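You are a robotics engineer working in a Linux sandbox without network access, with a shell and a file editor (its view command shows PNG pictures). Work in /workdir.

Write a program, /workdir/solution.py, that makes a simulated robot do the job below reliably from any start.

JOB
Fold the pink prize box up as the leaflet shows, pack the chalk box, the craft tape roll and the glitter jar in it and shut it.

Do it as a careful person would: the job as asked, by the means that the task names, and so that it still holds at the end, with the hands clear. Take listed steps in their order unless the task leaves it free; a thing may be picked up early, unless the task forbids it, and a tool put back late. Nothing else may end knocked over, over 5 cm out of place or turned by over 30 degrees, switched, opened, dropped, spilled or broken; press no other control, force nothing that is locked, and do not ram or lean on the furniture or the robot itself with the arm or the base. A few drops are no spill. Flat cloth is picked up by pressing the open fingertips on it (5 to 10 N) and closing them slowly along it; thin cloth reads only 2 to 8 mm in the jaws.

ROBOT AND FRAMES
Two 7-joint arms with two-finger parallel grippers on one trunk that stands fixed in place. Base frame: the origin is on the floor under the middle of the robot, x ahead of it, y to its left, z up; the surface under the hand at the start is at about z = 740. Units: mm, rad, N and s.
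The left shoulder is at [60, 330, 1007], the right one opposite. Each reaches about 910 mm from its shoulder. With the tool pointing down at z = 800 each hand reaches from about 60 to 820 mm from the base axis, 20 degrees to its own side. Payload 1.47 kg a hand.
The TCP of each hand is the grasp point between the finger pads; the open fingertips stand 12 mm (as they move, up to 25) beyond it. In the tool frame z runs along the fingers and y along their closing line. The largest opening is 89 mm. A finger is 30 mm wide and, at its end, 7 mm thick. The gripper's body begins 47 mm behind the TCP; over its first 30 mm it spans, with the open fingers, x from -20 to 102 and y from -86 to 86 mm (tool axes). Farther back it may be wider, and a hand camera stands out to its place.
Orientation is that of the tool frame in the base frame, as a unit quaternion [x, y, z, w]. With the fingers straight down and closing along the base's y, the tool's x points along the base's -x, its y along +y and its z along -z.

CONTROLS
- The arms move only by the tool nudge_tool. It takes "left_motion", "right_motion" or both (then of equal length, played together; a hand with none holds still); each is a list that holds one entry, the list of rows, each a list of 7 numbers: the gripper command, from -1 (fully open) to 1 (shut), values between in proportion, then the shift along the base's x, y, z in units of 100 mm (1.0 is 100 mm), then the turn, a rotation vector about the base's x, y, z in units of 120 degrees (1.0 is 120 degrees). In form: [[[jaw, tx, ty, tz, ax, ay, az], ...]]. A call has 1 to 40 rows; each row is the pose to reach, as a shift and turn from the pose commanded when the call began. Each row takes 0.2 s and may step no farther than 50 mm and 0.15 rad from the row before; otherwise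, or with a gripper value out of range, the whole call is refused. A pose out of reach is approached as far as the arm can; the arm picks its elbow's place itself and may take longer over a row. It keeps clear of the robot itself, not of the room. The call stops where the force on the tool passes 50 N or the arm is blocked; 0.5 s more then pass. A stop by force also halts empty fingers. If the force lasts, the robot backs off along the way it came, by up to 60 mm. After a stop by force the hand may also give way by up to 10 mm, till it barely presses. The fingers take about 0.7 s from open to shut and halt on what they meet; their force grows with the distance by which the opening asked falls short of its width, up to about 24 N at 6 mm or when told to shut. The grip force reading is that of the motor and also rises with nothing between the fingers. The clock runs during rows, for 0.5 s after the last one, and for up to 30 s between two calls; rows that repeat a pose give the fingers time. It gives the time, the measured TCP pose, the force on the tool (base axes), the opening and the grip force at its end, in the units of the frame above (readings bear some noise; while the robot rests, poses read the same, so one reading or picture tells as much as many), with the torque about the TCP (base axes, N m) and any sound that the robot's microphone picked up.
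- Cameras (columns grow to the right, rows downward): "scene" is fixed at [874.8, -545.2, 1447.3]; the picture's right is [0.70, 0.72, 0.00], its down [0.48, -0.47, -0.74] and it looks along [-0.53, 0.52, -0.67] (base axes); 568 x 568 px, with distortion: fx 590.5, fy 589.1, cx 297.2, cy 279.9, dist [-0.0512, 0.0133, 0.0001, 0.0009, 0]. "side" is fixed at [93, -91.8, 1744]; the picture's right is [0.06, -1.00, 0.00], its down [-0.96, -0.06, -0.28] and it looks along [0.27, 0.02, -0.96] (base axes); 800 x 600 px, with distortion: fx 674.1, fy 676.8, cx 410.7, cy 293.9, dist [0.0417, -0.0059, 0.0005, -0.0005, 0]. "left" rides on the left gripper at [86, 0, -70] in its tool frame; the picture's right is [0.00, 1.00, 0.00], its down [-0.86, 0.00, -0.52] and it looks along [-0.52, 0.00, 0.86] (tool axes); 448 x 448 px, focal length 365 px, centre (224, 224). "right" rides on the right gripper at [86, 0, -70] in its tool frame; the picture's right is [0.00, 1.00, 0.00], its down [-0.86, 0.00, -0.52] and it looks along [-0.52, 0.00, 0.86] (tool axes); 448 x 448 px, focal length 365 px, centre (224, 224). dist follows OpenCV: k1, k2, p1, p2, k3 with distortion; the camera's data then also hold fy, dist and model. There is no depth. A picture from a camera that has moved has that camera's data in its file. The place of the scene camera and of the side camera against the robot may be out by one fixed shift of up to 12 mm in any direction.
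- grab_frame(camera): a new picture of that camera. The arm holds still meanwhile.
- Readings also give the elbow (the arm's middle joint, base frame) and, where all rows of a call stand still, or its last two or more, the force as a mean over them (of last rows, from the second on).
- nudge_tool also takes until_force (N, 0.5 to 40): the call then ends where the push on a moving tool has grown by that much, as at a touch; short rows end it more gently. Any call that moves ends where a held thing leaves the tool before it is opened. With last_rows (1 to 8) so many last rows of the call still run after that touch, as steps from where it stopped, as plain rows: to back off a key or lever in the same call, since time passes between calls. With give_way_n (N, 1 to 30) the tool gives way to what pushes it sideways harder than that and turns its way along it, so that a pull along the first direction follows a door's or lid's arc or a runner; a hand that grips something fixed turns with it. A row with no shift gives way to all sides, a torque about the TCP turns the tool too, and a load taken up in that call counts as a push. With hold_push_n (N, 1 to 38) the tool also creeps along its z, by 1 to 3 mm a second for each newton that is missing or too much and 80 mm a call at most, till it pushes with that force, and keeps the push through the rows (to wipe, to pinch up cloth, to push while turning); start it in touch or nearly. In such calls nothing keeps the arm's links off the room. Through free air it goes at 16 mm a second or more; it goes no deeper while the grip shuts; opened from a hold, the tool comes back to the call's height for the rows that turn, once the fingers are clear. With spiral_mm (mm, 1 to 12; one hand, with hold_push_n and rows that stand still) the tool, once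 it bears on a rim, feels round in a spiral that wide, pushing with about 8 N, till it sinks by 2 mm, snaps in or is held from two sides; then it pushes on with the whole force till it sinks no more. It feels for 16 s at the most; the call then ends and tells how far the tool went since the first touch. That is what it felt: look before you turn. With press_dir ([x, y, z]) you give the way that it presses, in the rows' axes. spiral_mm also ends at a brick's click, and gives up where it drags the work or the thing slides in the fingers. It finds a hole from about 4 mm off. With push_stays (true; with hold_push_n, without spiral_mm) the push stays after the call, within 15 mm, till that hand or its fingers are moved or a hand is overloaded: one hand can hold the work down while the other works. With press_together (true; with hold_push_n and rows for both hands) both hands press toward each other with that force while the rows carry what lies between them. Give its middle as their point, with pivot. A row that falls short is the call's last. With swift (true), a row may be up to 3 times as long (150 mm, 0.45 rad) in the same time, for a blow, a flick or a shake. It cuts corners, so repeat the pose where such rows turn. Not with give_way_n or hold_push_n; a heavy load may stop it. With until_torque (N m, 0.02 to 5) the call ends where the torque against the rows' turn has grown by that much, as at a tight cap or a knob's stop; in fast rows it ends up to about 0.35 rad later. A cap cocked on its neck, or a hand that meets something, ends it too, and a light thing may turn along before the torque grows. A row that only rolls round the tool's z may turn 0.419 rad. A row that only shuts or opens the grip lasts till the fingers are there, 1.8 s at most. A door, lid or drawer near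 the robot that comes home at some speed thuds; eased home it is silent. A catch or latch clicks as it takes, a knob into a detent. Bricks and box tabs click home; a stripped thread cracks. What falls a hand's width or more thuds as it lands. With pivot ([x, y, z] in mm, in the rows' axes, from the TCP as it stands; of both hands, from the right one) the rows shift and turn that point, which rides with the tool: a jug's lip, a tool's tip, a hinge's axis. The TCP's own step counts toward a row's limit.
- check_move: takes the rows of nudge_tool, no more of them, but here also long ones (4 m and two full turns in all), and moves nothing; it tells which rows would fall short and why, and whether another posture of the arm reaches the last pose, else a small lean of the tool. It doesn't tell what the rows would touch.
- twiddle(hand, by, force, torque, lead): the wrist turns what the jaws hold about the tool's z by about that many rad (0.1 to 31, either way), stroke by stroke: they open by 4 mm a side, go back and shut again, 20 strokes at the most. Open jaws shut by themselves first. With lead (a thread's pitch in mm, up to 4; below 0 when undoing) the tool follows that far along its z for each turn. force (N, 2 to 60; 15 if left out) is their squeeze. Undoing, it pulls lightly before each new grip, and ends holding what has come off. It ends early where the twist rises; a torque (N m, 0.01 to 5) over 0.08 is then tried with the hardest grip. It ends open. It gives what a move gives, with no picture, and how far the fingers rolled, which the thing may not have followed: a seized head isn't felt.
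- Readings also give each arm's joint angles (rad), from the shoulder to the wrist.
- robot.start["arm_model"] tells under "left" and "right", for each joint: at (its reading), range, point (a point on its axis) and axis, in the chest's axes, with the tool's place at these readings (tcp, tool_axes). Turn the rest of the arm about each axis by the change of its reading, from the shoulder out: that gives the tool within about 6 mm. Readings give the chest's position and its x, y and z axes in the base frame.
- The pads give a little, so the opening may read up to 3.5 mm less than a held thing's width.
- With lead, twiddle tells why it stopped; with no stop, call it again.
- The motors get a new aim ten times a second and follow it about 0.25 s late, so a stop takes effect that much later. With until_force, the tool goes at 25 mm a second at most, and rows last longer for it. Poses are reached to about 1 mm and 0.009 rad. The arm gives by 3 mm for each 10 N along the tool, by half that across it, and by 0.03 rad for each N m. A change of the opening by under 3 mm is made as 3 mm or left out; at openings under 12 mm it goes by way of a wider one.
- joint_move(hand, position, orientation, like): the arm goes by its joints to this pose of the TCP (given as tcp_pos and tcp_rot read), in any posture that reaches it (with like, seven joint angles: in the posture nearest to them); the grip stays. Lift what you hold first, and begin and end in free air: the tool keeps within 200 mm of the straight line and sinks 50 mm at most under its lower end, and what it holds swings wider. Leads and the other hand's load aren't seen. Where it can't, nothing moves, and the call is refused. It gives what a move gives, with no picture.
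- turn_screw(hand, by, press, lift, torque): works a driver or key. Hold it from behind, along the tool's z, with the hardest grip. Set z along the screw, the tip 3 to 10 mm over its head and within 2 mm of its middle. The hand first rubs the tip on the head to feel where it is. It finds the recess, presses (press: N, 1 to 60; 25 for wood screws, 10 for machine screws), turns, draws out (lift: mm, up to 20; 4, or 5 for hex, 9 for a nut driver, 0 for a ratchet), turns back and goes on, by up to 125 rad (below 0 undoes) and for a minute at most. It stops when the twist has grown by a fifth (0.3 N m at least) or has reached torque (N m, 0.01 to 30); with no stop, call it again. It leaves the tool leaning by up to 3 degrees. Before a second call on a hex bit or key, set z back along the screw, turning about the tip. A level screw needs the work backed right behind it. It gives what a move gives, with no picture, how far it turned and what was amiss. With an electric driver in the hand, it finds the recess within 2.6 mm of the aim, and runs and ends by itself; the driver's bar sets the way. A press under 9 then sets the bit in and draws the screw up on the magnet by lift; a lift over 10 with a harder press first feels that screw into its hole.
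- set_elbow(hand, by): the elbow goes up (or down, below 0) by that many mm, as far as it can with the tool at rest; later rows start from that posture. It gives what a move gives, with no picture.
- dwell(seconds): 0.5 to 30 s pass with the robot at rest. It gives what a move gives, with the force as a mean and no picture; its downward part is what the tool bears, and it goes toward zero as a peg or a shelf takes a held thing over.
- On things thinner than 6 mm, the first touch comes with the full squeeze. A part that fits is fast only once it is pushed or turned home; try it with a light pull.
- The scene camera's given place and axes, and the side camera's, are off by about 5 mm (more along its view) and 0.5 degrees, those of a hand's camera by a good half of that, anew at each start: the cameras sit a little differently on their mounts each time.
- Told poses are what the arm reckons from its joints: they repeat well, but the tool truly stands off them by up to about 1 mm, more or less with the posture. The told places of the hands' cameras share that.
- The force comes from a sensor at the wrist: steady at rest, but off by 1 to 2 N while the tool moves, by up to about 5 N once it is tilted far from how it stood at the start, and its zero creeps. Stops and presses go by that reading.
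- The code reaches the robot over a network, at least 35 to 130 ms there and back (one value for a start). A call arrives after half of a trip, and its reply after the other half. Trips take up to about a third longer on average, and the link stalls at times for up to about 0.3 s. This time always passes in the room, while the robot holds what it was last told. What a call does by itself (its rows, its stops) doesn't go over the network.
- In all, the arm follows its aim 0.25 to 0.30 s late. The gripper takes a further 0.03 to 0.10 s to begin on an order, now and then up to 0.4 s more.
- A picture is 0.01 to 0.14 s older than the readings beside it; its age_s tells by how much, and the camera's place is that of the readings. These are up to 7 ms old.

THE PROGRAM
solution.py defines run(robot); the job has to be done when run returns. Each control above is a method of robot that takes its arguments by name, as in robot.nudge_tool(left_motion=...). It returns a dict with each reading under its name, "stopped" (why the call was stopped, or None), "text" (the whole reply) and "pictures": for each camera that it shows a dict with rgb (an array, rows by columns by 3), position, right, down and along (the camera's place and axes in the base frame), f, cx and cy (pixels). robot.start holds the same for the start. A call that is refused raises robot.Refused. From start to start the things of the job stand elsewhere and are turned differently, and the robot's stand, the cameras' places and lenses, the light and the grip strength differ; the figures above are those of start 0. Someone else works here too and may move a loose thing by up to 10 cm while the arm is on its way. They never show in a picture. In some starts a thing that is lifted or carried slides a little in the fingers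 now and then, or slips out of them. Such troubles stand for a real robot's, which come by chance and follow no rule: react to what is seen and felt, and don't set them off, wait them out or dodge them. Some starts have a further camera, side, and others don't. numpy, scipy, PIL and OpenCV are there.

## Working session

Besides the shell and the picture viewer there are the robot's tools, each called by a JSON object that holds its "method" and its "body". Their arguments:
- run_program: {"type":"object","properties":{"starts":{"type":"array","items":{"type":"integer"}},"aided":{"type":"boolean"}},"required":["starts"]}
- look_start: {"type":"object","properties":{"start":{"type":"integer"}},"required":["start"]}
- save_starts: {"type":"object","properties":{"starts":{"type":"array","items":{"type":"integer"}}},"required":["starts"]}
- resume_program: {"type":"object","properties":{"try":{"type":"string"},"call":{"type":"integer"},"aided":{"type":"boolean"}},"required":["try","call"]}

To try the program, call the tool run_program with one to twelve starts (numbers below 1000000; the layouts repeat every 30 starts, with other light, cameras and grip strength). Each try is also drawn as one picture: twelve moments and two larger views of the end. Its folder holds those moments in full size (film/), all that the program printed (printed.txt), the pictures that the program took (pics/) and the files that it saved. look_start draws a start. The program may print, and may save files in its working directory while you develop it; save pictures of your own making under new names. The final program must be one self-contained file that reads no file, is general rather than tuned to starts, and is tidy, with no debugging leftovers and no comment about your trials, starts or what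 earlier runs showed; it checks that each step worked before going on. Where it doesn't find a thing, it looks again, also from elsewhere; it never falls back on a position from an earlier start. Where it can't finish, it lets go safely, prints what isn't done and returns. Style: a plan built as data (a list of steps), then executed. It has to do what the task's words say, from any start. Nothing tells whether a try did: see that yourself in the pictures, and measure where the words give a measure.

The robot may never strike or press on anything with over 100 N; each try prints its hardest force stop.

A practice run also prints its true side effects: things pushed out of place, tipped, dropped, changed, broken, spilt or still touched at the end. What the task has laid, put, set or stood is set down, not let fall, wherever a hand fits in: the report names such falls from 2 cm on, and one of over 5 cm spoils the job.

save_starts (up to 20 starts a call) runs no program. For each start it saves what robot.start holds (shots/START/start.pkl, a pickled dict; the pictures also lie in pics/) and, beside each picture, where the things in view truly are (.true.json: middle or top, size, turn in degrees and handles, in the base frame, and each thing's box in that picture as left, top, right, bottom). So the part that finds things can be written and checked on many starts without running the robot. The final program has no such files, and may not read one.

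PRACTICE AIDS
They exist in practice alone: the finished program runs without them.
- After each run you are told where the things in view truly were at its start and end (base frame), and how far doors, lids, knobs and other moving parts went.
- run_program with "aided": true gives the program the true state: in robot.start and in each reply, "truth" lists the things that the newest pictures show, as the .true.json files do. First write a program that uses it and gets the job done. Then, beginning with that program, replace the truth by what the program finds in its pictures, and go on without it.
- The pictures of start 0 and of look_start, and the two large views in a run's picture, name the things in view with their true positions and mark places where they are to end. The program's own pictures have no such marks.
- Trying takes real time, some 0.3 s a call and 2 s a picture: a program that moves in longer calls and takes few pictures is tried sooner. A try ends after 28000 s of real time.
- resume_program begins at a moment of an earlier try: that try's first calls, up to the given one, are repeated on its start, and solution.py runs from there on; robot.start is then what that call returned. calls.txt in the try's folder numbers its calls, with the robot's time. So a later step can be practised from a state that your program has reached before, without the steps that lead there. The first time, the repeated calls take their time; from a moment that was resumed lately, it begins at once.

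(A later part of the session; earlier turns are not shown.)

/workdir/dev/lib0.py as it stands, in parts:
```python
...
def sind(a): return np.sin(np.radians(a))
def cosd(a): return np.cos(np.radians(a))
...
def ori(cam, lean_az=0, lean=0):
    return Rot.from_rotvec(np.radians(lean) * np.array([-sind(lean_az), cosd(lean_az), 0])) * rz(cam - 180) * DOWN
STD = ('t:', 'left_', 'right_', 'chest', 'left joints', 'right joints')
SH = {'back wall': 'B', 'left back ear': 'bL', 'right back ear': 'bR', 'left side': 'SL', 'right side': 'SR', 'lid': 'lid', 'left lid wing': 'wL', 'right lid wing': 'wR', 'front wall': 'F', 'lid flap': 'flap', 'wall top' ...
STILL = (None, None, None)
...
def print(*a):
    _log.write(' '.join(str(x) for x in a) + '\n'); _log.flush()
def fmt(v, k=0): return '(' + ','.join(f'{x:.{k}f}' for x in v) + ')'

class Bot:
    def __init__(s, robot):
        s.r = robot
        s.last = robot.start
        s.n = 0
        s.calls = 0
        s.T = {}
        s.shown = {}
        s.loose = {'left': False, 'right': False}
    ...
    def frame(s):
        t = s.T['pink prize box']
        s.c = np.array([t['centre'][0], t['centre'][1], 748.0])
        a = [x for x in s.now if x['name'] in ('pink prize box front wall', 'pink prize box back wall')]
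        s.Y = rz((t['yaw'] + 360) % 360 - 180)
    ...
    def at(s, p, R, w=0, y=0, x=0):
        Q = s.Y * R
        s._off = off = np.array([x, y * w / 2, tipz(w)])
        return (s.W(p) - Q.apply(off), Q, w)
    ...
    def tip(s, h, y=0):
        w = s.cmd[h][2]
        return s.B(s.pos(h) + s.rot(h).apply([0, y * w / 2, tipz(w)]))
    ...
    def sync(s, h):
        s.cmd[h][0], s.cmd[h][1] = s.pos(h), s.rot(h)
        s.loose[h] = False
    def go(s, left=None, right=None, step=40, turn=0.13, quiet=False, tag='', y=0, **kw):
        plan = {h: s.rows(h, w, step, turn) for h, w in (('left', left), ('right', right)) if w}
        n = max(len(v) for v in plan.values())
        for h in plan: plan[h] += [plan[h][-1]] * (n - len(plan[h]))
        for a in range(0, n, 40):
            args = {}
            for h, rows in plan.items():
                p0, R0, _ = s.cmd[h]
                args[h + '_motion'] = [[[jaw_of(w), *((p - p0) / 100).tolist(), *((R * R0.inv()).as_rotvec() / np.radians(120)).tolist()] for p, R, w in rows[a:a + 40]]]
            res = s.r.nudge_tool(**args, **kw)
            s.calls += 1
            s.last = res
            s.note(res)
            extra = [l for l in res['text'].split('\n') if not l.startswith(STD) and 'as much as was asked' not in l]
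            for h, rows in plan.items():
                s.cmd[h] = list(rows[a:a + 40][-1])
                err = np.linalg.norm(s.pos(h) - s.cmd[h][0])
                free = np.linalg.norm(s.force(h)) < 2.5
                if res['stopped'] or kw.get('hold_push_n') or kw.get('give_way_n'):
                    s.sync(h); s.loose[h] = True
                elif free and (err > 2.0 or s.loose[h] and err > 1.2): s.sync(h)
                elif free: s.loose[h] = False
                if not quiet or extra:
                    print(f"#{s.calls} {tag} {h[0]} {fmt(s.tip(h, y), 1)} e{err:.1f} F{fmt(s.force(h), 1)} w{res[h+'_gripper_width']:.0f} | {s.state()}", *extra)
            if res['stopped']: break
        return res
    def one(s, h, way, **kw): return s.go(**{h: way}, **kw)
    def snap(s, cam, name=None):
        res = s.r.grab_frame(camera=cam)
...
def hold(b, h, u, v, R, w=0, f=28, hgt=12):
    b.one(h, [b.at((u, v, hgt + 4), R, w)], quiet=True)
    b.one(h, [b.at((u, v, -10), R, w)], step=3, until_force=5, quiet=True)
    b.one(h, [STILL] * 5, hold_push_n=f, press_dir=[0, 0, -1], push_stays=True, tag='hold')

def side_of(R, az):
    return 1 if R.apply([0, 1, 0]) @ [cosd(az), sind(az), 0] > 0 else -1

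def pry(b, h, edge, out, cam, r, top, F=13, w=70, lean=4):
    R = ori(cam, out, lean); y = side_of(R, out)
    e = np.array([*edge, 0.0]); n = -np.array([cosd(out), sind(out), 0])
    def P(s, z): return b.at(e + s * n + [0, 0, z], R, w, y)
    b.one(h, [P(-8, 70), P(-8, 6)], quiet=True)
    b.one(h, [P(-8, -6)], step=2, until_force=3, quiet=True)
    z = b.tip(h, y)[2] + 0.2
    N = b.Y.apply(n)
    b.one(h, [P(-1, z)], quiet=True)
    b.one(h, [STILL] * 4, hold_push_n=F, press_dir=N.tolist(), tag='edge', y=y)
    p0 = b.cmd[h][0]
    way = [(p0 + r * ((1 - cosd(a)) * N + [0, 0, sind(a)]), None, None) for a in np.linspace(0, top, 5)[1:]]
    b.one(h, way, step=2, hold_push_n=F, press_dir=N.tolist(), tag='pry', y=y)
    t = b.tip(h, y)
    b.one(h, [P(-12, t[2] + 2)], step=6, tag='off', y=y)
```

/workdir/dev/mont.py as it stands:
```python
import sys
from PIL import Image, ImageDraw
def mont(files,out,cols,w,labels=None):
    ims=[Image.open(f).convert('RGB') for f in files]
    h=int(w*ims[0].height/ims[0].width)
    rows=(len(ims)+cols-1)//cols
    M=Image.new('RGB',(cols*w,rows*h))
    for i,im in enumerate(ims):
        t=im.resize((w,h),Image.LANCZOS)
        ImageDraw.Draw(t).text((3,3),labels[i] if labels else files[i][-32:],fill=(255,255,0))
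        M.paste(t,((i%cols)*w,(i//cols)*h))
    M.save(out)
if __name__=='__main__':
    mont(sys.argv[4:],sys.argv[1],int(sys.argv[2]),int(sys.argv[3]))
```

View /workdir/start0/pics/000_scene.png

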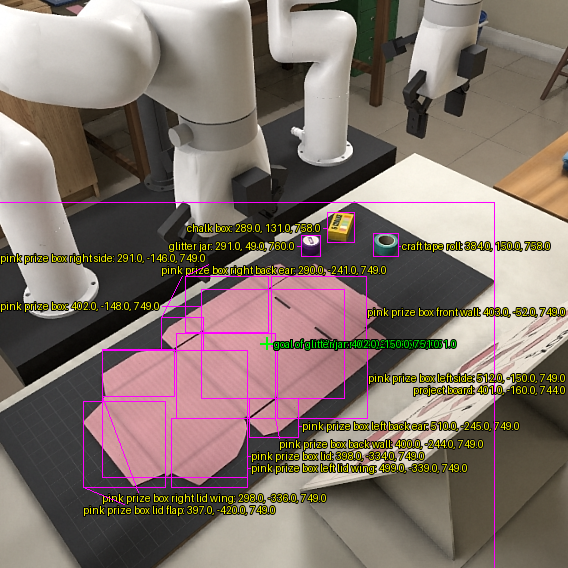

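```bash
cd /workdir && R=$(ls -d runs/*|tail -1); cat $R/log.txt; ls $R $R/film; cat $R/calls.txt | head -70; ls runs/*/v_* | head -40
```

```text
#5 hold l (2.0,45.1,7.6) e1.0 F(-6.8,10.0,29.1) w42 | ~box=402,-148,749,y179,t0
#6 snap 01 scene ~box=402,-148,749,y179,t0
#10 edge r (-131.6,-0.9,-1.0) e4.7 F(-12.4,-0.4,4.9) w73 | ~box=403,-149,749,y179,t0
#11 pry r (-120.3,-2.4,26.8) e2.2 F(-11.5,-3.1,3.3) w72 | SR=35 ~box=405,-149,749,y180,t0
#12 off r (-139.6,2.2,31.0) e7.3 F(-0.2,0.3,0.0) w70 | SR=12 ~box=406,-149,749,y180,t0
#14 35 r (-127.0,-15.3,14.5) e2.8 F(-5.8,0.9,0.8) w60 | SR=18
#15 55 r (-119.3,-15.4,26.7) e5.3 F(-12.2,0.9,4.1) w55 | SR=35
#16 75 r (-105.6,-15.4,39.0) e6.7 F(-16.9,-2.3,18.3) w49 | SR=57
#17 90 r (-87.7,-15.3,46.7) e9.9 F(-7.8,-5.3,25.0) w42 | SR=81
#18 100 r (-83.3,-15.1,36.1) e1.5 F(-2.8,0.3,1.1) w40 | SR=91
#19 back r (-102.4,-14.7,36.3) e0.5 F(-1.0,0.2,-0.4) w40 | SR=67
#20 106 r (-79.1,-14.9,36.7) e1.0 F(-3.2,-0.2,-0.1) w40 | SR=97
#21 back r (-102.6,-15.0,36.3) e0.6 F(-0.8,0.7,-0.2) w40 | SR=67 ~box=406,-150,749,y180,t0
#22 112 r (-76.0,-14.6,35.8) e2.2 F(-3.8,0.2,0.2) w40 | SR=101
#23 back r (-102.1,-14.7,36.9) e0.4 F(-1.2,0.4,0.8) w40 | SR=67
#25 later r (-103.2,-14.7,79.8) e1.2 F(-0.2,0.1,0.0) w40 | SR=52 ~box=407,-150,749,y180,t0
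#29 edge r (136.8,-0.0,3.5) e3.2 F(12.3,0.6,-0.2) w72 | SL=5
#30 pry r (122.0,-0.7,33.6) e5.1 F(8.5,-1.1,3.6) w72 | SL=46 ~box=406,-150,749,y180,t0
#31 off r (139.0,0.5,29.4) e8.8 F(-0.4,0.1,0.0) w70 | SL=19
#33 35 r (128.5,-14.9,18.3) e5.3 F(5.2,0.6,1.2) w60 | SL=34
#34 55 r (117.7,-14.9,30.4) e5.0 F(5.3,0.6,1.8) w53 | SL=54
#35 75 r (101.6,-15.1,36.5) e2.7 F(3.5,0.9,-0.1) w46 | SL=77
#36 90 r (90.1,-15.4,37.8) e2.5 F(3.1,0.4,-0.1) w40 | SL=92
#37 100 r (84.0,-15.4,37.4) e2.3 F(3.4,1.0,-1.2) w40 | SL=101
#38 back r (102.6,-15.2,36.7) e0.7 F(0.5,0.1,-0.8) w40 | SL=77
#39 106 r (79.4,-15.2,37.5) e1.7 F(2.8,-0.9,-0.7) w40 | SL=108
#40 back r (102.6,-15.4,37.1) e0.9 F(0.2,0.9,-0.6) w40 | SL=77
#41 112 r (75.4,-15.0,37.1) e1.6 F(3.2,0.2,-0.4) w40 | SL=113
#42 back r (102.5,-15.5,36.6) e0.7 F(0.2,-0.2,-0.4) w40 | SL=77
#44 later r (102.1,-15.2,81.4) e1.4 F(-0.1,0.2,0.1) w40 | SL=58 ~box=406,-151,749,y180,t0
#45 snap 02 scene SL=58 SR=52 ~box=406,-151,749,y180,t0
#47 ear r (58.1,-103.4,33.9) e5.1 F(-5.1,-5.0,9.7) w0 | SL=132
#48 ear r (48.2,-75.9,30.6) e0.7 F(-0.4,0.3,0.4) w0 | SL=67
#49 ear r (48.4,-67.7,30.8) e1.0 F(-0.2,0.4,0.4) w0 | 
#50 off r (48.1,-99.6,75.7) e0.9 F(-0.3,0.4,0.1) w0 | 
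#52 ear r (-53.2,-100.5,35.9) e7.4 F(3.7,-3.4,9.6) w0 | SR=130 ~box=407,-151,749,y180,t0
#53 ear r (-45.7,-84.7,33.9) e9.3 F(2.9,-23.6,10.6) w0 | SR=135 bR=-1 fR=-1 ~box=406,-150,749,y179,t0
#54 ear r (-49.5,-76.9,31.5) e8.7 F(-1.3,-23.3,9.6) w0 | SR=138 bR=-6 fR=-6 ~box=404,-146,749,y176,t0
#55 off r (-48.1,-99.8,75.8) e0.9 F(-0.3,0.5,-0.4) w0 | SR=76 bR=0 fR=0
#56 snap 03 scene SL=67 SR=76 ~box=404,-146,749,y176,t0
#57  l (-1.3,45.6,67.6) e32.4 F(0.2,0.1,0.3) w38 |  stopped in row 3 (left hand): the held thing left the tool; the commanded pose is now the measured one
#57  r (-17.0,-164.0,123.6) e47.9 F(-0.7,0.6,0.0) w30 |  stopped in row 3 (left hand): the held thing left the tool; the commanded pose is now the measured one
#58 snap 04 left SL=67 SR=76 ~box=404,-146,749,y176,t0
runs/014_start0:
calls.txt
film
film.png
log.txt
pics
printed.txt
solution.py
v_01_scene.pkl
v_01_scene.png
v_02_scene.pkl
v_02_scene.png
v_03_scene.pkl
v_03_scene.png
v_04_left.pkl
v_04_left.png

runs/014_start0/film:
00_0s.png
01_15s.png
02_16s.png
03_27s.png
04_40s.png
05_51s.png
06_57s.png
07_68s.png
08_82s.png
09_89s.png
10_97s.png
11_103s.png
1 8.4 s nudge_tool
2 11.8 s nudge_tool
3 13.2 s nudge_tool
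4 14.8 s nudge_tool
5 16.4 s nudge_tool
6 16.5 s grab_frame
7 19.2 s nudge_tool
8 20.8 s nudge_tool
9 21.6 s nudge_tool
10 23.5 s nudge_tool
11 27.3 s nudge_tool
12 28.9 s nudge_tool
13 29.6 s nudge_tool
14 31.0 s nudge_tool
15 32.2 s nudge_tool
16 33.4 s nudge_tool
17 35.1 s nudge_tool
18 36.2 s nudge_tool
19 37.6 s nudge_tool
20 39.6 s nudge_tool
21 41.2 s nudge_tool
22 43.4 s nudge_tool
23 45.0 s nudge_tool
24 49.5 s dwell
25 50.7 s nudge_tool
26 52.6 s nudge_tool
27 54.4 s nudge_tool
28 55.2 s nudge_tool
29 56.6 s nudge_tool
30 60.4 s nudge_tool
31 62.0 s nudge_tool
32 62.9 s nudge_tool
33 64.3 s nudge_tool
34 65.5 s nudge_tool
35 66.6 s nudge_tool
36 67.8 s nudge_tool
37 68.8 s nudge_tool
38 70.2 s nudge_tool
39 72.2 s nudge_tool
40 73.8 s nudge_tool
41 76.0 s nudge_tool
42 77.5 s nudge_tool
43 82.1 s dwell
44 83.2 s nudge_tool
45 83.3 s grab_frame
46 84.9 s nudge_tool
47 87.5 s nudge_tool
48 89.3 s nudge_tool
49 90.3 s nudge_tool
50 92.1 s nudge_tool
51 94.0 s nudge_tool
52 96.6 s nudge_tool
53 98.4 s nudge_tool
54 99.6 s nudge_tool
55 101.4 s nudge_tool
56 101.5 s grab_frame
57 102.6 s nudge_tool
58 102.6 s grab_frame
runs/003_start0/v_all_side.pkl
runs/003_start0/v_all_side.png
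runs/003_start0/v_leaf0_right.pkl
runs/003_start0/v_leaf0_right.png
runs/003_start0/v_leaf1_right.pkl
runs/003_start0/v_leaf1_right.png
runs/003_start0/v_leaf2_right.pkl
runs/003_start0/v_leaf2_right.png
runs/003_start0/v_leaf3_right.pkl
runs/003_start0/v_leaf3_right.png
runs/003_start0/v_leaf4_right.pkl
runs/003_start0/v_leaf4_right.png
runs/003_start0/v_top0_right.pkl
runs/003_start0/v_top0_right.png
runs/003_start0/v_top1_right.pkl
runs/003_start0/v_top1_right.png
runs/003_start0/v_top2_right.pkl
runs/003_start0/v_top2_right.png
runs/004_start0/v_01_scene.pkl
runs/004_start0/v_01_scene.png
runs/004_start0/v_02_scene.pkl
runs/004_start0/v_02_scene.png
runs/004_start0/v_03_scene.pkl
runs/004_start0/v_03_scene.png
runs/004_start0/v_04_side.pkl
runs/004_start0/v_04_side.png
runs/005_start0/v_01_scene.pkl
runs/005_start0/v_01_scene.png
runs/005_start0/v_02_scene.pkl
runs/005_start0/v_02_scene.png
runs/005_start0/v_03_scene.pkl
runs/005_start0/v_03_scene.png
runs/006_start0/v_01_scene.pkl
runs/006_start0/v_01_scene.png
runs/006_start0/v_02_scene.pkl
runs/006_start0/v_02_scene.png
runs/006_start0/v_03_scene.pkl
runs/006_start0/v_03_scene.png
runs/008_start0/v_01_left.pkl
runs/008_start0/v_01_left.png
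```

```bash
cd /workdir && python3 dev/mont.py dev/m1.png 3 448 runs/003_start0/v_leaf[0-4]_right.png runs/014_start0/v_04_left.png
```

```text
(no output)
```

View /workdir/dev/m1.png

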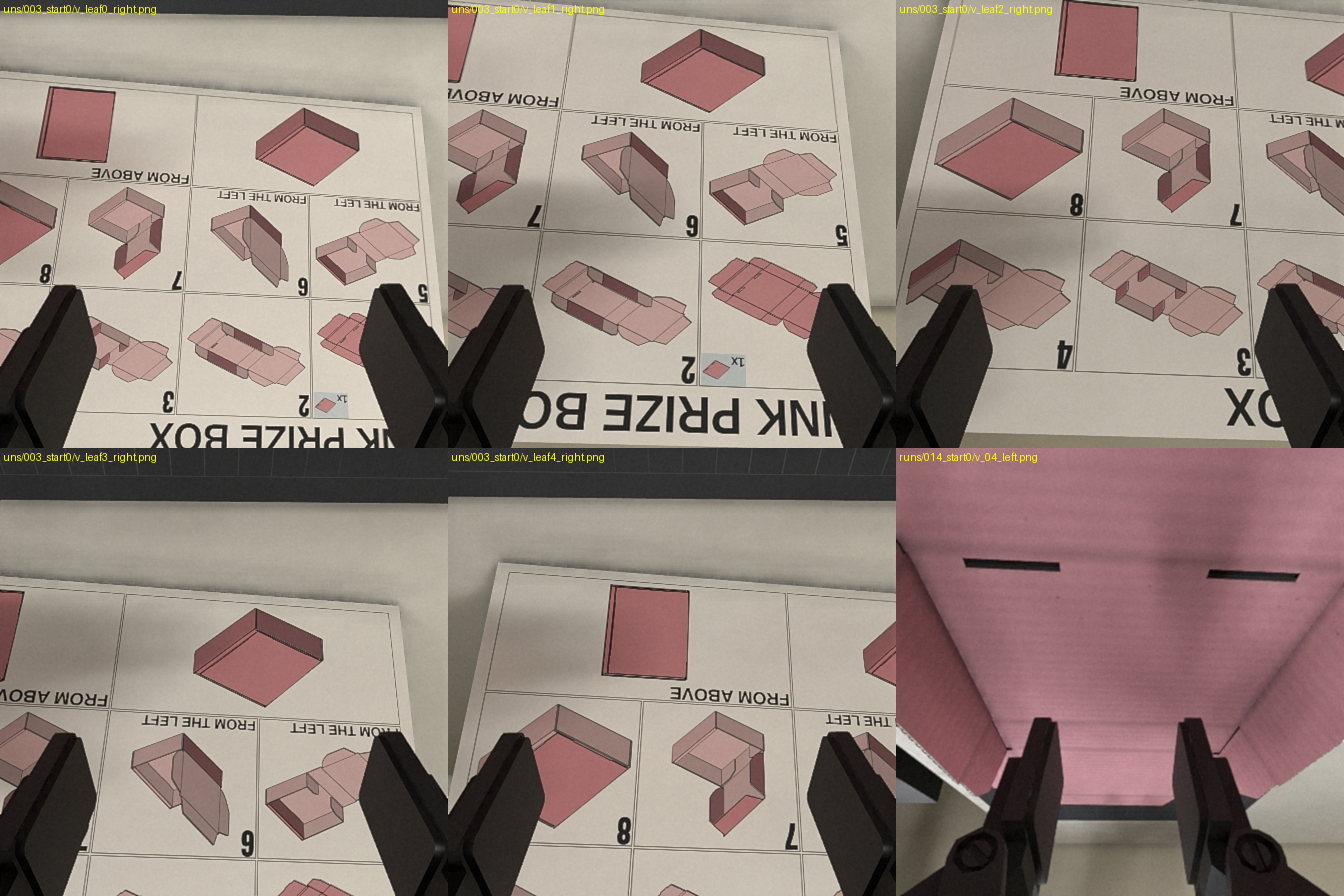

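```bash
cd /workdir
python3 - <<'EOF'
import re
s=open('dev/lib0.py').read()
s=s[:s.index('def pry(')]
s=s.replace("if res['stopped']: break\n","if res['stopped']: break\n        if sync:\n            for h in plan: s.sync(h)\n")
s=s.replace("tag='', y=0, **kw):","tag='', y=0, sync=False, **kw):")
s+='''
def pry(b, h, edge, out, cam, r, top, F=13, w=70, lean=4):
    R = ori(cam, out, lean); y = side_of(R, out)
    e = np.array([*edge, 0.0]); n = -np.array([cosd(out), sind(out), 0])
    def P(s, z): return b.at(e + s * n + [0, 0, z], R, w, y)
    b.one(h, [P(-8, 70)], quiet=True)
    b.one(h, [P(-8, 6)], quiet=True)
    b.one(h, [P(-8, -6)], step=2, until_force=3, quiet=True)
    z = b.tip(h, y)[2] + 0.2
    N = b.Y.apply(n)
    b.one(h, [P(-1, z)], quiet=True)
    b.one(h, [STILL] * 4, hold_push_n=F, press_dir=N.tolist(), tag='edge', y=y)
    p0 = b.cmd[h][0]
    way = [(p0 + r * ((1 - cosd(a)) * N + [0, 0, sind(a)]), None, None) for a in np.linspace(0, top, 6)[1:]]
    b.one(h, way, step=2, hold_push_n=F, press_dir=N.tolist(), tag='pry', y=y)
    return N, y

def lift(b, h, dz=60):
    for k in range(3):
        res = b.one(h, [(b.cmd[h][0] + [0, 0, dz], None, None)], quiet=True, sync=True)
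        if not res['stopped']: return
'''
open('dev/lib0.py','w').write(s)
EOF
cat > dev/e5.py <<'EOF'

def raise_side(b, sg, v0=0):
    out = 0 if sg > 0 else 180
    N, y = pry(b, 'right', (sg * 134.5, v0), out, -90, 47, 45)
    b.one('right', [(b.cmd['right'][0] + 18 * N, None, None)], step=4, tag='in', y=y, sync=True)
    b.frame()
    def P(u, z, w=36, lean=4):
        R = ori(-90, out, lean)
        return b.at((sg * u, v0 - 15, z), R, w, side_of(R, out))
    def A(a, r=33): return P(86.5 + r * cosd(a) + 1.5 * sind(a), 1.5 + r * sind(a) - 1.5 * cosd(a))
    b.one('right', [A(85)], step=3, tag='85', y=y)
    b.one('right', [A(a) for a in (100, 115, 130, 145)], step=5, tag='145', y=y)
    b.one('right', [A(a) for a in (160,)], step=5, tag='160', y=y)
    b.one('right', [A(a) for a in (170,)], step=5, tag='170', y=y)
    b.one('right', [A(a) for a in (182,)], step=2, tag='182', y=y, until_force=8)
    b.one('right', [A(a) for a in (160, 140, 120, 100, 80)], step=8, tag='back', y=y)
    b.one('right', [P(100, 75)], tag='up', y=y)

def fold_ear(b, h, su, sv, cam0, top=150):
    b.frame()
    hinge = np.array([su * 86.5, sv * 68.5])
    turn = su * sv
    def P(a, z=20, w=6):
        d = np.array([-su * sind(a), sv * cosd(a)])
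        return b.at((*(hinge + 38 * d), z), ori(cam0 + turn * a), w)
    b.one(h, [P(0, 75, 40)], quiet=True)
    b.one(h, [P(0, 20, 40)], tag='down')
    b.one(h, [P(0)] * 3, tag='fork')
    for a0, a1 in ((0, 20), (20, 60), (60, 110), (110, top), (top, 80)):
        b.one(h, [P(a) for a in np.linspace(a0, a1, 6)[1:]], tag=a1)
        print('   M', fmt(b.last[h + '_moment'], 2))
    b.one(h, [P(80, 20, 25), P(80, 75, 25)], tag='off')

def run(robot):
    b = Bot(robot); b.frame()
    b.go(left=[((420, 250, 1050), ori(-90), 0), (None, ori(0), 0), (None, ori(80), 0)], right=[((330, -330, 1050), ori(90), 70), (None, ori(0), 70), (None, ori(-90), 70)], quiet=True)
    L = ori(90, 90, 25)
    b.go(left=[b.at((0, 45, 150), L, 0)], quiet=True)
    hold(b, 'left', 0, 45, L, 0)
    b.snap('scene')
    raise_side(b, -1, 10)
    b.frame()
    raise_side(b, 1, 10)
    lift(b, 'left', 70)
    b.go(left=[b.at((0, 145, 90), L, 70)], right=[b.at((86, -104, 120), ori(0), 40), b.at((86, -104, 120), ori(90), 40)], quiet=True)
    hold(b, 'left', 0, 145, L, 70)
    b.snap('scene')
    fold_ear(b, 'right', 1, -1, 90)
    b.one('right', [b.at((-86, -104, 120), ori(0), 40), b.at((-86, -104, 120), ori(-90), 40)], quiet=True)
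    fold_ear(b, 'right', -1, -1, -90)
    b.one('right', [b.at((0, -200, 150), ori(0), 40)], quiet=True)
    b.snap('scene')
    print(b.now)
EOF
cat dev/lib0.py dev/e5.py > solution.py
```

```text
(no output)
```

{"method": "run_program", "body": {"starts": [0], "aided": true}}

```text
start 0: the program ran to its end; ended at 122 s after 61 calls; force stops 4, the hardest at 76 N; side effects: none; picture: runs/015_start0/film.png
truly, at the start (base frame, mm): pink prize box middle [402.0, -148.0, 749.0], turned 179.0 degrees; chalk box middle [289.0, 131.0, 758.0], turned 120.0 degrees; pink prize box inside top [402.0, -150.0, 751.0], turned 179.0 degrees; craft tape roll middle [384.0, 150.0, 758.0], turned -35.0 degrees; glitter jar middle [291.0, 49.0, 760.0], turned 150.0 degrees; pink prize box back wall middle [400.0, -244.0, 749.0], turned to -0.0 degrees (shut 90.0, open 0.0); pink prize box left back ear middle [510.0, -245.0, 749.0], turned to 0.0 degrees (shut 90.0, open 0.0); project board middle [401.0, -160.0, 744.0], turned -91.0 degrees; pink prize box left side middle [512.0, -150.0, 749.0], turned to 0.0 degrees (shut 90.0, open 0.0); pink prize box lid middle [398.0, -334.0, 749.0], turned to 0.0 degrees (shut 90.0, open 0.0); pink prize box left lid wing middle [499.0, -339.0, 749.0], turned to 0.0 degrees (shut 90.0, open 0.0); pink prize box right back ear middle [290.0, -241.0, 749.0], turned to 0.0 degrees (shut 90.0, open 0.0); pink prize box right side middle [291.0, -146.0, 749.0], turned to 0.0 degrees (shut 90.0, open 0.0); pink prize box right lid wing middle [298.0, -336.0, 749.0], turned to 0.0 degrees (shut 90.0, open 0.0); pink prize box front wall middle [403.0, -52.0, 749.0], turned to -0.0 degrees (shut 90.0, open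 0.0); pink prize box lid flap middle [397.0, -420.0, 749.0], turned to 0.0 degrees (shut 90.0, open 0.0)
truly, at the end (base frame, mm): pink prize box middle [376.0, -147.0, 750.0], turned -175.0 degrees; chalk box middle [291.0, 131.0, 758.0], turned 119.0 degrees; pink prize box inside top [376.0, -148.0, 751.0], turned -175.0 degrees; craft tape roll middle [385.0, 149.0, 758.0], turned -35.0 degrees; glitter jar middle [292.0, 49.0, 760.0], turned 150.0 degrees; pink prize box inner wall middle [364.0, 3.0, 750.0], turned to 0.3 degrees (shut 90.0, open 0.0); pink prize box wall top middle [366.0, -24.0, 750.0], turned to -0.1 degrees (shut 90.0, open 0.0); pink prize box front wall middle [368.0, -51.0, 750.0], turned to -0.6 degrees (shut 90.0, open 0.0); pink prize box left front ear middle [478.0, -40.0, 750.0], turned to 0.5 degrees (shut 90.0, open 0.0); pink prize box right front ear middle [264.0, -64.0, 773.0], turned to -37.0 degrees (shut 90.0, open 0.0); project board middle [402.0, -160.0, 744.0], turned -91.0 degrees; pink prize box left side middle [486.0, -137.0, 750.0], turned to 0.0 degrees (shut 90.0, open 0.0); pink prize box lid middle [391.0, -332.0, 749.0], turned to 0.0 degrees (shut 90.0, open 0.0); pink prize box right side middle [289.0, -154.0, 774.0], turned to 87.8 degrees (shut 90.0, open 0.0); pink prize box lid flap middle [398.0, -418.0, 749.0], turned to 0.0 degrees (shut 90.0, open 0.0); pink prize box left lid wing middle [491.0, -327.0, 750.0], turned to 0.0 degrees (shut 90.0, open 0.0)
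truly, parts that move: pink prize box back wall turns from 90 (shut) to 0 (open) degrees: -0 at the start, -0 to 1.2 on the way, 0.2 at the end; pink prize box left back ear turns from 90 (shut) to 0 (open) degrees: 0 at the start, 0 to 0 on the way, 0 at the end; pink prize box left side turns from 90 (shut) to 0 (open) degrees: 0 at the start, 0 to 0 on the way, 0 at the end; pink prize box lid turns from 90 (shut) to 0 (open) degrees: 0 at the start, 0 to 0 on the way, 0 at the end; pink prize box left lid wing turns from 90 (shut) to 0 (open) degrees: 0 at the start, 0 to 0 on the way, 0 at the end; pink prize box right back ear turns from 90 (shut) to 0 (open) degrees: 0 at the start, -75.1 to 0 on the way, -12 at the end; pink prize box right side turns from 90 (shut) to 0 (open) degrees: 0 at the start, 0 to 160.6 on the way, 87.8 at the end; pink prize box right lid wing turns from 90 (shut) to 0 (open) degrees: 0 at the start, 0 to 0.2 on the way, 0.2 at the end
```

```bash
cd /workdir && R=$(ls -d runs/*|tail -1); cut -c1-260 $R/log.txt
```

```text
#5 hold l (1.0,45.0,7.7) e0.5 F(-9.4,10.0,28.2) w0 | ~box=402,-148,749,y179,t0
#6 snap 01 scene ~box=402,-148,749,y179,t0
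#11 edge r (-131.6,9.2,-1.0) e4.5 F(-11.5,1.7,4.8) w73 | ~box=403,-149,749,y179,t0
#12 pry r (-114.6,7.2,32.4) e3.7 F(-10.4,-3.7,4.5) w73 | SR=44 ~box=406,-150,749,y180,t0
#13 in r (-96.8,7.4,41.8) e8.4 F(-15.9,-11.0,28.2) w77 | SR=67 ~box=407,-150,749,y180,t0
#14 85 r (-86.5,-2.6,26.0) e8.5 F(-3.1,1.6,0.3) w36 | SR=93
#15 145 r (-61.5,-3.6,15.6) e6.0 F(-16.0,-3.5,15.1) w40 | SR=147 bR=-28 fR=-28
#16 160 r (-57.8,-3.5,10.2) e4.6 F(-19.2,-7.4,25.3) w40 | SR=161 bR=-75 fR=-75
#17 170 r (-55.0,-2.6,11.0) e3.1 F(-2.1,1.1,7.3) w53 | SR=154 bR=-59 fR=-58 stops so far: 1, the hardest at 54 N stopped in row 2 (right hand): the force on the tool passed its limit at 54 N (the readings are from after the stop); the commanded pose is now the
#18 182 r (-57.5,-2.3,12.4) e11.3 F(-3.9,-0.7,7.1) w37 | SR=156 bR=-64 fR=-64 ~box=411,-149,749,y180,t0 stops so far: 1, the hardest at 54 N
#19 back r (-92.1,-6.2,32.2) e2.3 F(-0.1,0.1,-0.1) w36 | SR=88 bR=-37 fR=-37 ~box=417,-152,749,y180,t0 stops so far: 1, the hardest at 54 N
#20 up r (-100.8,-4.2,75.5) e1.3 F(-0.2,0.0,-0.5) w36 |  stops so far: 1, the hardest at 54 N
#21  r (107.7,10.0,72.2) e0.3 F(-0.2,0.3,0.0) w70 |  stops so far: 1, the hardest at 54 N
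#22  r (107.4,11.0,8.6) e1.1 F(-0.6,0.3,0.4) w70 |  stops so far: 1, the hardest at 54 N
#23  r (107.5,10.3,2.1) e5.7 F(-1.2,0.2,1.1) w70 |  stops so far: 1, the hardest at 54 N
#24  r (100.3,10.1,2.1) e0.4 F(-0.1,0.3,-0.3) w70 |  stops so far: 1, the hardest at 54 N
#25 edge r (115.7,10.1,-0.4) e19.8 F(0.3,0.5,-0.5) w70 | SR=87 ~box=399,-153,749,y-179,t0 stops so far: 1, the hardest at 54 N
#26 pry r (33.9,6.1,30.5) e67.5 F(12.6,-0.6,-7.0) w70 | ~box=397,-154,749,y-179,t0 stops so far: 1, the hardest at 54 N
#27 in r (20.3,4.0,30.9) e5.2 F(24.2,-1.5,-9.3) w70 |  stops so far: 1, the hardest at 54 N
#28 85 r (83.3,0.4,35.3) e9.9 F(-0.5,0.0,0.1) w35 |  stops so far: 1, the hardest at 54 N
#29 145 r (59.9,-5.0,21.5) e0.5 F(-0.3,0.3,0.4) w35 |  stops so far: 1, the hardest at 54 N
#30 160 r (55.4,-5.2,14.2) e0.7 F(-0.4,0.7,0.3) w35 |  stops so far: 1, the hardest at 54 N
#31 170 r (53.6,-5.0,8.1) e0.9 F(-0.5,0.4,0.0) w35 |  stops so far: 1, the hardest at 54 N
#32 182 r (53.9,-5.4,2.5) e0.9 F(-0.8,0.0,1.6) w35 |  stops so far: 1, the hardest at 54 N
#33 back r (93.1,-4.9,33.5) e0.7 F(-0.3,0.5,-0.1) w35 |  stops so far: 1, the hardest at 54 N
#34 up r (99.5,-4.7,75.6) e0.8 F(-0.3,0.3,-0.3) w35 |  stops so far: 1, the hardest at 54 N
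#35  l (13.4,49.2,77.4) e5.6 F(0.1,0.2,0.2) w0 |  stops so far: 1, the hardest at 54 N
#36  l (-0.3,144.4,90.6) e0.8 F(-0.1,0.2,0.1) w70 |  stops so far: 1, the hardest at 54 N
#36  r (85.5,-104.0,120.2) e0.4 F(-0.3,0.5,-0.2) w41 |  stops so far: 1, the hardest at 54 N
#37  l (-0.3,144.7,16.4) e0.5 F(0.0,0.3,0.3) w70 |  stops so far: 1, the hardest at 54 N
#38  l (0.6,144.6,8.6) e18.5 F(0.2,0.6,1.0) w70 |  stops so far: 1, the hardest at 54 N
#39 hold l (1.3,143.8,6.5) e2.4 F(-5.5,4.8,28.6) w74 |  stops so far: 1, the hardest at 54 N
#40 snap 02 scene SR=87 fR=-37 ~box=397,-154,749,y-179,t0
#41  r (85.5,-106.6,75.5) e1.0 F(-0.1,0.2,0.2) w41 |  stops so far: 1, the hardest at 54 N
#42 down r (85.7,-106.6,20.8) e1.0 F(-0.5,0.1,0.6) w41 |  stops so far: 1, the hardest at 54 N
#43 fork r (85.3,-106.7,19.7) e1.1 F(-0.2,0.3,0.4) w6 |  stops so far: 1, the hardest at 54 N
#44 20 r (72.9,-104.3,20.6) e0.9 F(-0.4,0.3,-0.2) w6 |  stops so far: 1, the hardest at 54 N
   M (-0.04,-0.06,-0.01)
#45 60 r (52.5,-87.4,20.1) e1.2 F(-0.4,0.3,-0.1) w6 |  stops so far: 1, the hardest at 54 N
   M (-0.05,-0.05,-0.01)
#46 110 r (49.5,-55.6,19.7) e1.4 F(-0.1,0.4,0.2) w6 |  stops so far: 1, the hardest at 54 N
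   M (-0.06,-0.01,0.00)
#47 150 r (66.9,-36.1,20.8) e1.2 F(-0.2,0.3,0.1) w6 |  stops so far: 1, the hardest at 54 N
   M (-0.04,-0.04,0.00)
#48 80 r (48.2,-74.9,20.7) e1.1 F(-0.3,0.5,-0.1) w6 |  stops so far: 1, the hardest at 54 N
   M (-0.08,-0.03,0.00)
#49 off r (48.7,-75.1,75.8) e1.0 F(-0.4,0.5,0.0) w24 |  stops so far: 1, the hardest at 54 N
#50  r (-86.4,-104.3,120.0) e0.6 F(-0.3,0.3,0.1) w40 |  stops so far: 1, the hardest at 54 N
#51  r (-86.2,-106.4,75.8) e0.8 F(-0.4,0.3,0.2) w40 |  stops so far: 1, the hardest at 54 N
#52 down r (-83.0,-107.9,43.6) e23.9 F(1.1,-0.1,0.7) w44 | F=-1 I=1 SR=81 bR=-31 ~box=397,-154,750,y-179,t0 stops so far: 2, the hardest at 61 N stopped in row 2 (right hand): the force on the tool passed its limit at 61 N (the readings are from after the stop
#53 fork r (-83.8,-108.0,41.8) e22.1 F(-0.6,-1.7,3.2) w43 | B=1 F=-2 SR=79 T=1 bR=-24 ~box=398,-154,750,y-179,t1 stops so far: 3, the hardest at 61 N stopped in row 2 (right hand): the force on the tool passed its limit at 59 N (the readings are from after the
#54 20 r (-83.6,-109.8,42.8) e25.4 F(-1.2,1.7,2.3) w34 | F=-3 SR=77 T=0 bR=-13 ~box=398,-154,751,y-179,t1 stops so far: 4, the hardest at 76 N stopped in row 2 (right hand): the force on the tool passed its limit at 76 N (the readings are from after the stop);
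   M (0.00,-0.03,-0.01)
#55 60 r (-59.7,-95.1,19.0) e10.1 F(0.0,0.1,-0.3) w6 | B=0 F=-1 I=0 SR=89 bR=-12 fL=1 ~box=376,-147,750,y-175,t0 stops so far: 4, the hardest at 76 N stopped in row 9 (right hand): the held thing left the tool; the commanded pose is now the measured one
   M (-0.02,-0.01,0.00)
#56 110 r (-51.3,-55.7,20.1) e0.5 F(-0.1,0.3,-0.1) w6 | SR=88 stops so far: 4, the hardest at 76 N
   M (-0.04,-0.01,0.00)
#57 150 r (-67.6,-35.1,20.6) e0.8 F(-0.5,0.4,-0.3) w6 |  stops so far: 4, the hardest at 76 N
   M (-0.05,-0.08,0.00)
#58 80 r (-50.5,-74.9,20.2) e1.5 F(-0.1,0.8,-0.2) w6 |  stops so far: 4, the hardest at 76 N
   M (-0.11,-0.02,0.00)
#59 off r (-50.0,-74.3,75.0) e1.3 F(-0.2,0.2,-0.1) w25 |  stops so far: 4, the hardest at 76 N
#60  r (-1.2,-200.0,150.9) e1.5 F(-0.3,0.4,-0.3) w40 |  stops so far: 4, the hardest at 76 N
#61 snap 03 scene F=-1 SR=88 fL=1 fR=-37 ~box=376,-147,750,y-175,t0
[{'name': 'pink prize box', 'centre': [376.0, -147.0, 750.0], 'size': [173.0, 143.0, 3.0], 'yaw': -175.0, 'tilt': 0, 'foot_top_z': [748.0, 752.0]}, {'name': 'chalk box', 'centre': [291.0, 131.0, 758.0], 'size': [62.0, 36.0, 20.0], 'yaw': 119.0, 'tilt': 0, 'foo
```

```bash
cd /workdir
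python3 - <<'EOF'
s=open('dev/lib0.py').read()
s=s.replace("STD = ('t:',","STD = ('stops so far', 't:',")
s=s.replace("            if res['stopped']: break\n","            if res['stopped'] and 'passed its limit' in res['text']: raise Abort()\n            if res['stopped']: break\n")
s=s.replace("class Bot:","class Abort(Exception): pass\n\nclass Bot:")
s=s.replace("*extra)","*[e[:70] for e in extra])")
s+='''
def repry(b, h, hinge, out, cam, r, a0, top, F=8, w=70, lean=8, z=3):
    R = ori(cam, out, lean); y = side_of(R, out)
    n = -np.array([cosd(out), sind(out), 0]); e = np.array([*hinge, 0.0])
    def P(s, z): return b.at(e - s * n + [0, 0, z], R, w, y)
    t = b.tip(h, y)
    b.one(h, [P(r + 14, t[2])], quiet=True, sync=True)
    b.one(h, [P(r + 10, z), P(r * cosd(a0) + 3, z)], tag='under', y=y)
    N = b.Y.apply(n)
    b.one(h, [STILL] * 3, hold_push_n=F, press_dir=N.tolist(), tag='edge', y=y)
    p0 = b.cmd[h][0]
    way = [(p0 + r * ((cosd(a0) - cosd(a)) * N + [0, 0, sind(a) - sind(a0)]), None, None) for a in np.linspace(a0, top, 5)[1:]]
    b.one(h, way, step=3, hold_push_n=F, press_dir=N.tolist(), tag='pry2', y=y)

def run(robot):
    b = Bot(robot); b.frame()
    try: main(b)
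    except Abort:
        b.snap('scene')
'''
open('dev/lib0.py','w').write(s)
EOF
cat > dev/e6.py <<'EOF'

def raise_side(b, sg, v0=0, top=138, wait=0):
    out = 0 if sg > 0 else 180
    N, y = pry(b, 'right', (sg * 134.5, v0), out, -90, 47, 42)
    repry(b, 'right', (sg * 86.5, v0), out, -90, 47.5, 17, 48)
    b.one('right', [(b.cmd['right'][0] + 12 * N + [0, 0, 6], None, None), (b.cmd['right'][0] + 22 * N + [0, 0, 8], None, None)], step=4, tag='in', y=y, sync=True)
    b.frame()
    def P(u, z, w=36, lean=4):
        R = ori(-90, out, lean)
        return b.at((sg * u, v0 - 15, z), R, w, side_of(R, out))
    def A(a, r=35): return P(86.5 + r * cosd(a) + 1.5 * sind(a), 1.5 + r * sind(a) - 1.5 * cosd(a))
    b.one('right', [A(90)], step=3, tag='90', y=y)
    b.one('right', [A(a) for a in (105, 120)], step=5, tag='120', y=y)
    for a in range(128, top + 1, 5):
        b.one('right', [A(a)], step=5, tag=a, y=y)
    if wait:
        b.r.dwell(seconds=wait); b.calls += 1
    b.one('right', [A(a) for a in (120, 100, 80, 60)], step=8, tag='back', y=y)
    b.one('right', [P(110, 75)], tag='up', y=y)

def fold_ear(b, h, su, sv, cam0, top=150):
    b.frame()
    hinge = np.array([su * 86.5, sv * 68.5])
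    turn = su * sv
    def P(a, z=22, w=6, du=0):
        d = np.array([-su * sind(a), sv * cosd(a)])
        return b.at((*(hinge + 38 * d + [su * du, 0]), z), ori(cam0 + turn * a), w)
    b.one(h, [P(0, 75, 50, 8)], quiet=True)
    b.one(h, [P(0, 22, 50, 8)], tag='down')
    b.one(h, [P(0, 22, 30, 4)] + [P(0)] * 3, tag='fork')
    for a0, a1 in ((0, 20), (20, 60), (60, 110), (110, top), (top, 80)):
        b.one(h, [P(a) for a in np.linspace(a0, a1, 6)[1:]], tag=a1)
        print('   M', fmt(b.last[h + '_moment'], 2))
    b.one(h, [P(80, 22, 25), P(80, 75, 25)], tag='off')

def main(b):
    b.go(left=[((420, 250, 1050), ori(-90), 0), (None, ori(0), 0), (None, ori(80), 0)], right=[((330, -330, 1050), ori(90), 70), (None, ori(0), 70), (None, ori(-90), 70)], quiet=True)
    L = ori(90, 90, 25)
    b.go(left=[b.at((0, 45, 150), L, 0)], quiet=True)
    hold(b, 'left', 0, 45, L, 0)
    b.snap('scene')
    raise_side(b, -1, 10, 138, 20)
    b.frame()
    raise_side(b, 1, 10, 138)
    lift(b, 'left', 70)
    b.go(left=[b.at((0, 145, 90), L, 70)], right=[b.at((86, -104, 120), ori(0), 40), b.at((86, -104, 120), ori(90), 40)], quiet=True)
    hold(b, 'left', 0, 145, L, 70)
    b.snap('side')
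    fold_ear(b, 'right', 1, -1, 90)
    b.one('right', [b.at((-86, -104, 120), ori(0), 40), b.at((-86, -104, 120), ori(-90), 40)], quiet=True)
    b.snap('side')
    fold_ear(b, 'right', -1, -1, -90)
    b.one('right', [b.at((0, -200, 150), ori(0), 40)], quiet=True)
    b.snap('scene')
EOF
cat dev/lib0.py dev/e6.py > solution.py
```

```text
(no output)
```

{"method": "run_program", "body": {"starts": [0], "aided": true}}

```text
start 0: the program ran to its end; ended at 146 s after 71 calls; force stops 0; side effects: prize inner is still touched; picture: runs/016_start0/film.png
truly, at the start (base frame, mm): pink prize box middle [402.0, -148.0, 749.0], turned 179.0 degrees; chalk box middle [289.0, 131.0, 758.0], turned 120.0 degrees; pink prize box inside top [402.0, -150.0, 751.0], turned 179.0 degrees; craft tape roll middle [384.0, 150.0, 758.0], turned -35.0 degrees; glitter jar middle [291.0, 49.0, 760.0], turned 150.0 degrees; pink prize box back wall middle [400.0, -244.0, 749.0], turned to -0.0 degrees (shut 90.0, open 0.0); pink prize box left back ear middle [510.0, -245.0, 749.0], turned to 0.0 degrees (shut 90.0, open 0.0); project board middle [401.0, -160.0, 744.0], turned -91.0 degrees; pink prize box left side middle [512.0, -150.0, 749.0], turned to 0.0 degrees (shut 90.0, open 0.0); pink prize box lid middle [398.0, -334.0, 749.0], turned to 0.0 degrees (shut 90.0, open 0.0); pink prize box left lid wing middle [499.0, -339.0, 749.0], turned to 0.0 degrees (shut 90.0, open 0.0); pink prize box right back ear middle [290.0, -241.0, 749.0], turned to 0.0 degrees (shut 90.0, open 0.0); pink prize box right side middle [291.0, -146.0, 749.0], turned to 0.0 degrees (shut 90.0, open 0.0); pink prize box right lid wing middle [298.0, -336.0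, 749.0], turned to 0.0 degrees (shut 90.0, open 0.0); pink prize box front wall middle [403.0, -52.0, 749.0], turned to -0.0 degrees (shut 90.0, open 0.0); pink prize box lid flap middle [397.0, -420.0, 749.0], turned to 0.0 degrees (shut 90.0, open 0.0)
truly, at the end (base frame, mm): pink prize box middle [411.0, -153.0, 750.0], turned -180.0 degrees; chalk box middle [291.0, 130.0, 758.0], turned 119.0 degrees; pink prize box inside top [411.0, -154.0, 752.0], turned -180.0 degrees; craft tape roll middle [385.0, 149.0, 758.0], turned -35.0 degrees; glitter jar middle [292.0, 48.0, 760.0], turned 150.0 degrees; pink prize box inner wall middle [411.0, -3.0, 749.0], turned to 0.6 degrees (shut 90.0, open 0.0); pink prize box wall top middle [411.0, -29.0, 749.0], turned to 0.6 degrees (shut 90.0, open 0.0); pink prize box front wall middle [411.0, -57.0, 750.0], turned to -1.5 degrees (shut 90.0, open 0.0); pink prize box right front ear middle [320.0, -55.0, 774.0], turned to -0.2 degrees (shut 90.0, open 0.0); pink prize box left front ear middle [506.0, -55.0, 773.0], turned to 0.0 degrees (shut 90.0, open 0.0); project board middle [403.0, -161.0, 744.0], turned -91.0 degrees; pink prize box lid middle [411.0, -339.0, 750.0], turned to 0.1 degrees (shut 90.0, open 0.0); pink prize box right side middle [320.0, -153.0, 774.0], turned to 80.0 degrees (shut 90.0, open 0.0); pink prize box left side middle [506.0, -153.0, 773.0], turned to 68.8 degrees (shut 90.0, open 0.0); pink prize box lid flap middle [411.0, -425.0, 750.0], turned to 0.0 degrees (shut 90.0, open 0.0); pink prize box right lid wing middle [311.0, -342.0, 750.0], turned to 0.0 degrees (shut 90.0, open 0.0)
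truly, parts that move: pink prize box back wall turns from 90 (shut) to 0 (open) degrees: -0 at the start, -0.7 to 0.7 on the way, 0.2 at the end; pink prize box left back ear turns from 90 (shut) to 0 (open) degrees: 0 at the start, 0 to 148.9 on the way, 75.9 at the end; pink prize box left side turns from 90 (shut) to 0 (open) degrees: 0 at the start, 0 to 133.5 on the way, 68.8 at the end; pink prize box lid turns from 90 (shut) to 0 (open) degrees: 0 at the start, 0 to 0.1 on the way, 0.1 at the end; pink prize box left lid wing turns from 90 (shut) to 0 (open) degrees: 0 at the start, 0 to 0 on the way, 0 at the end; pink prize box right back ear turns from 90 (shut) to 0 (open) degrees: 0 at the start, -0.2 to 145.3 on the way, 74.2 at the end; pink prize box right side turns from 90 (shut) to 0 (open) degrees: 0 at the start, 0 to 134.2 on the way, 80 at the end; pink prize box right lid wing turns from 90 (shut) to 0 (open) degrees: 0 at the start, 0 to 0 on the way, 0 at the end
```

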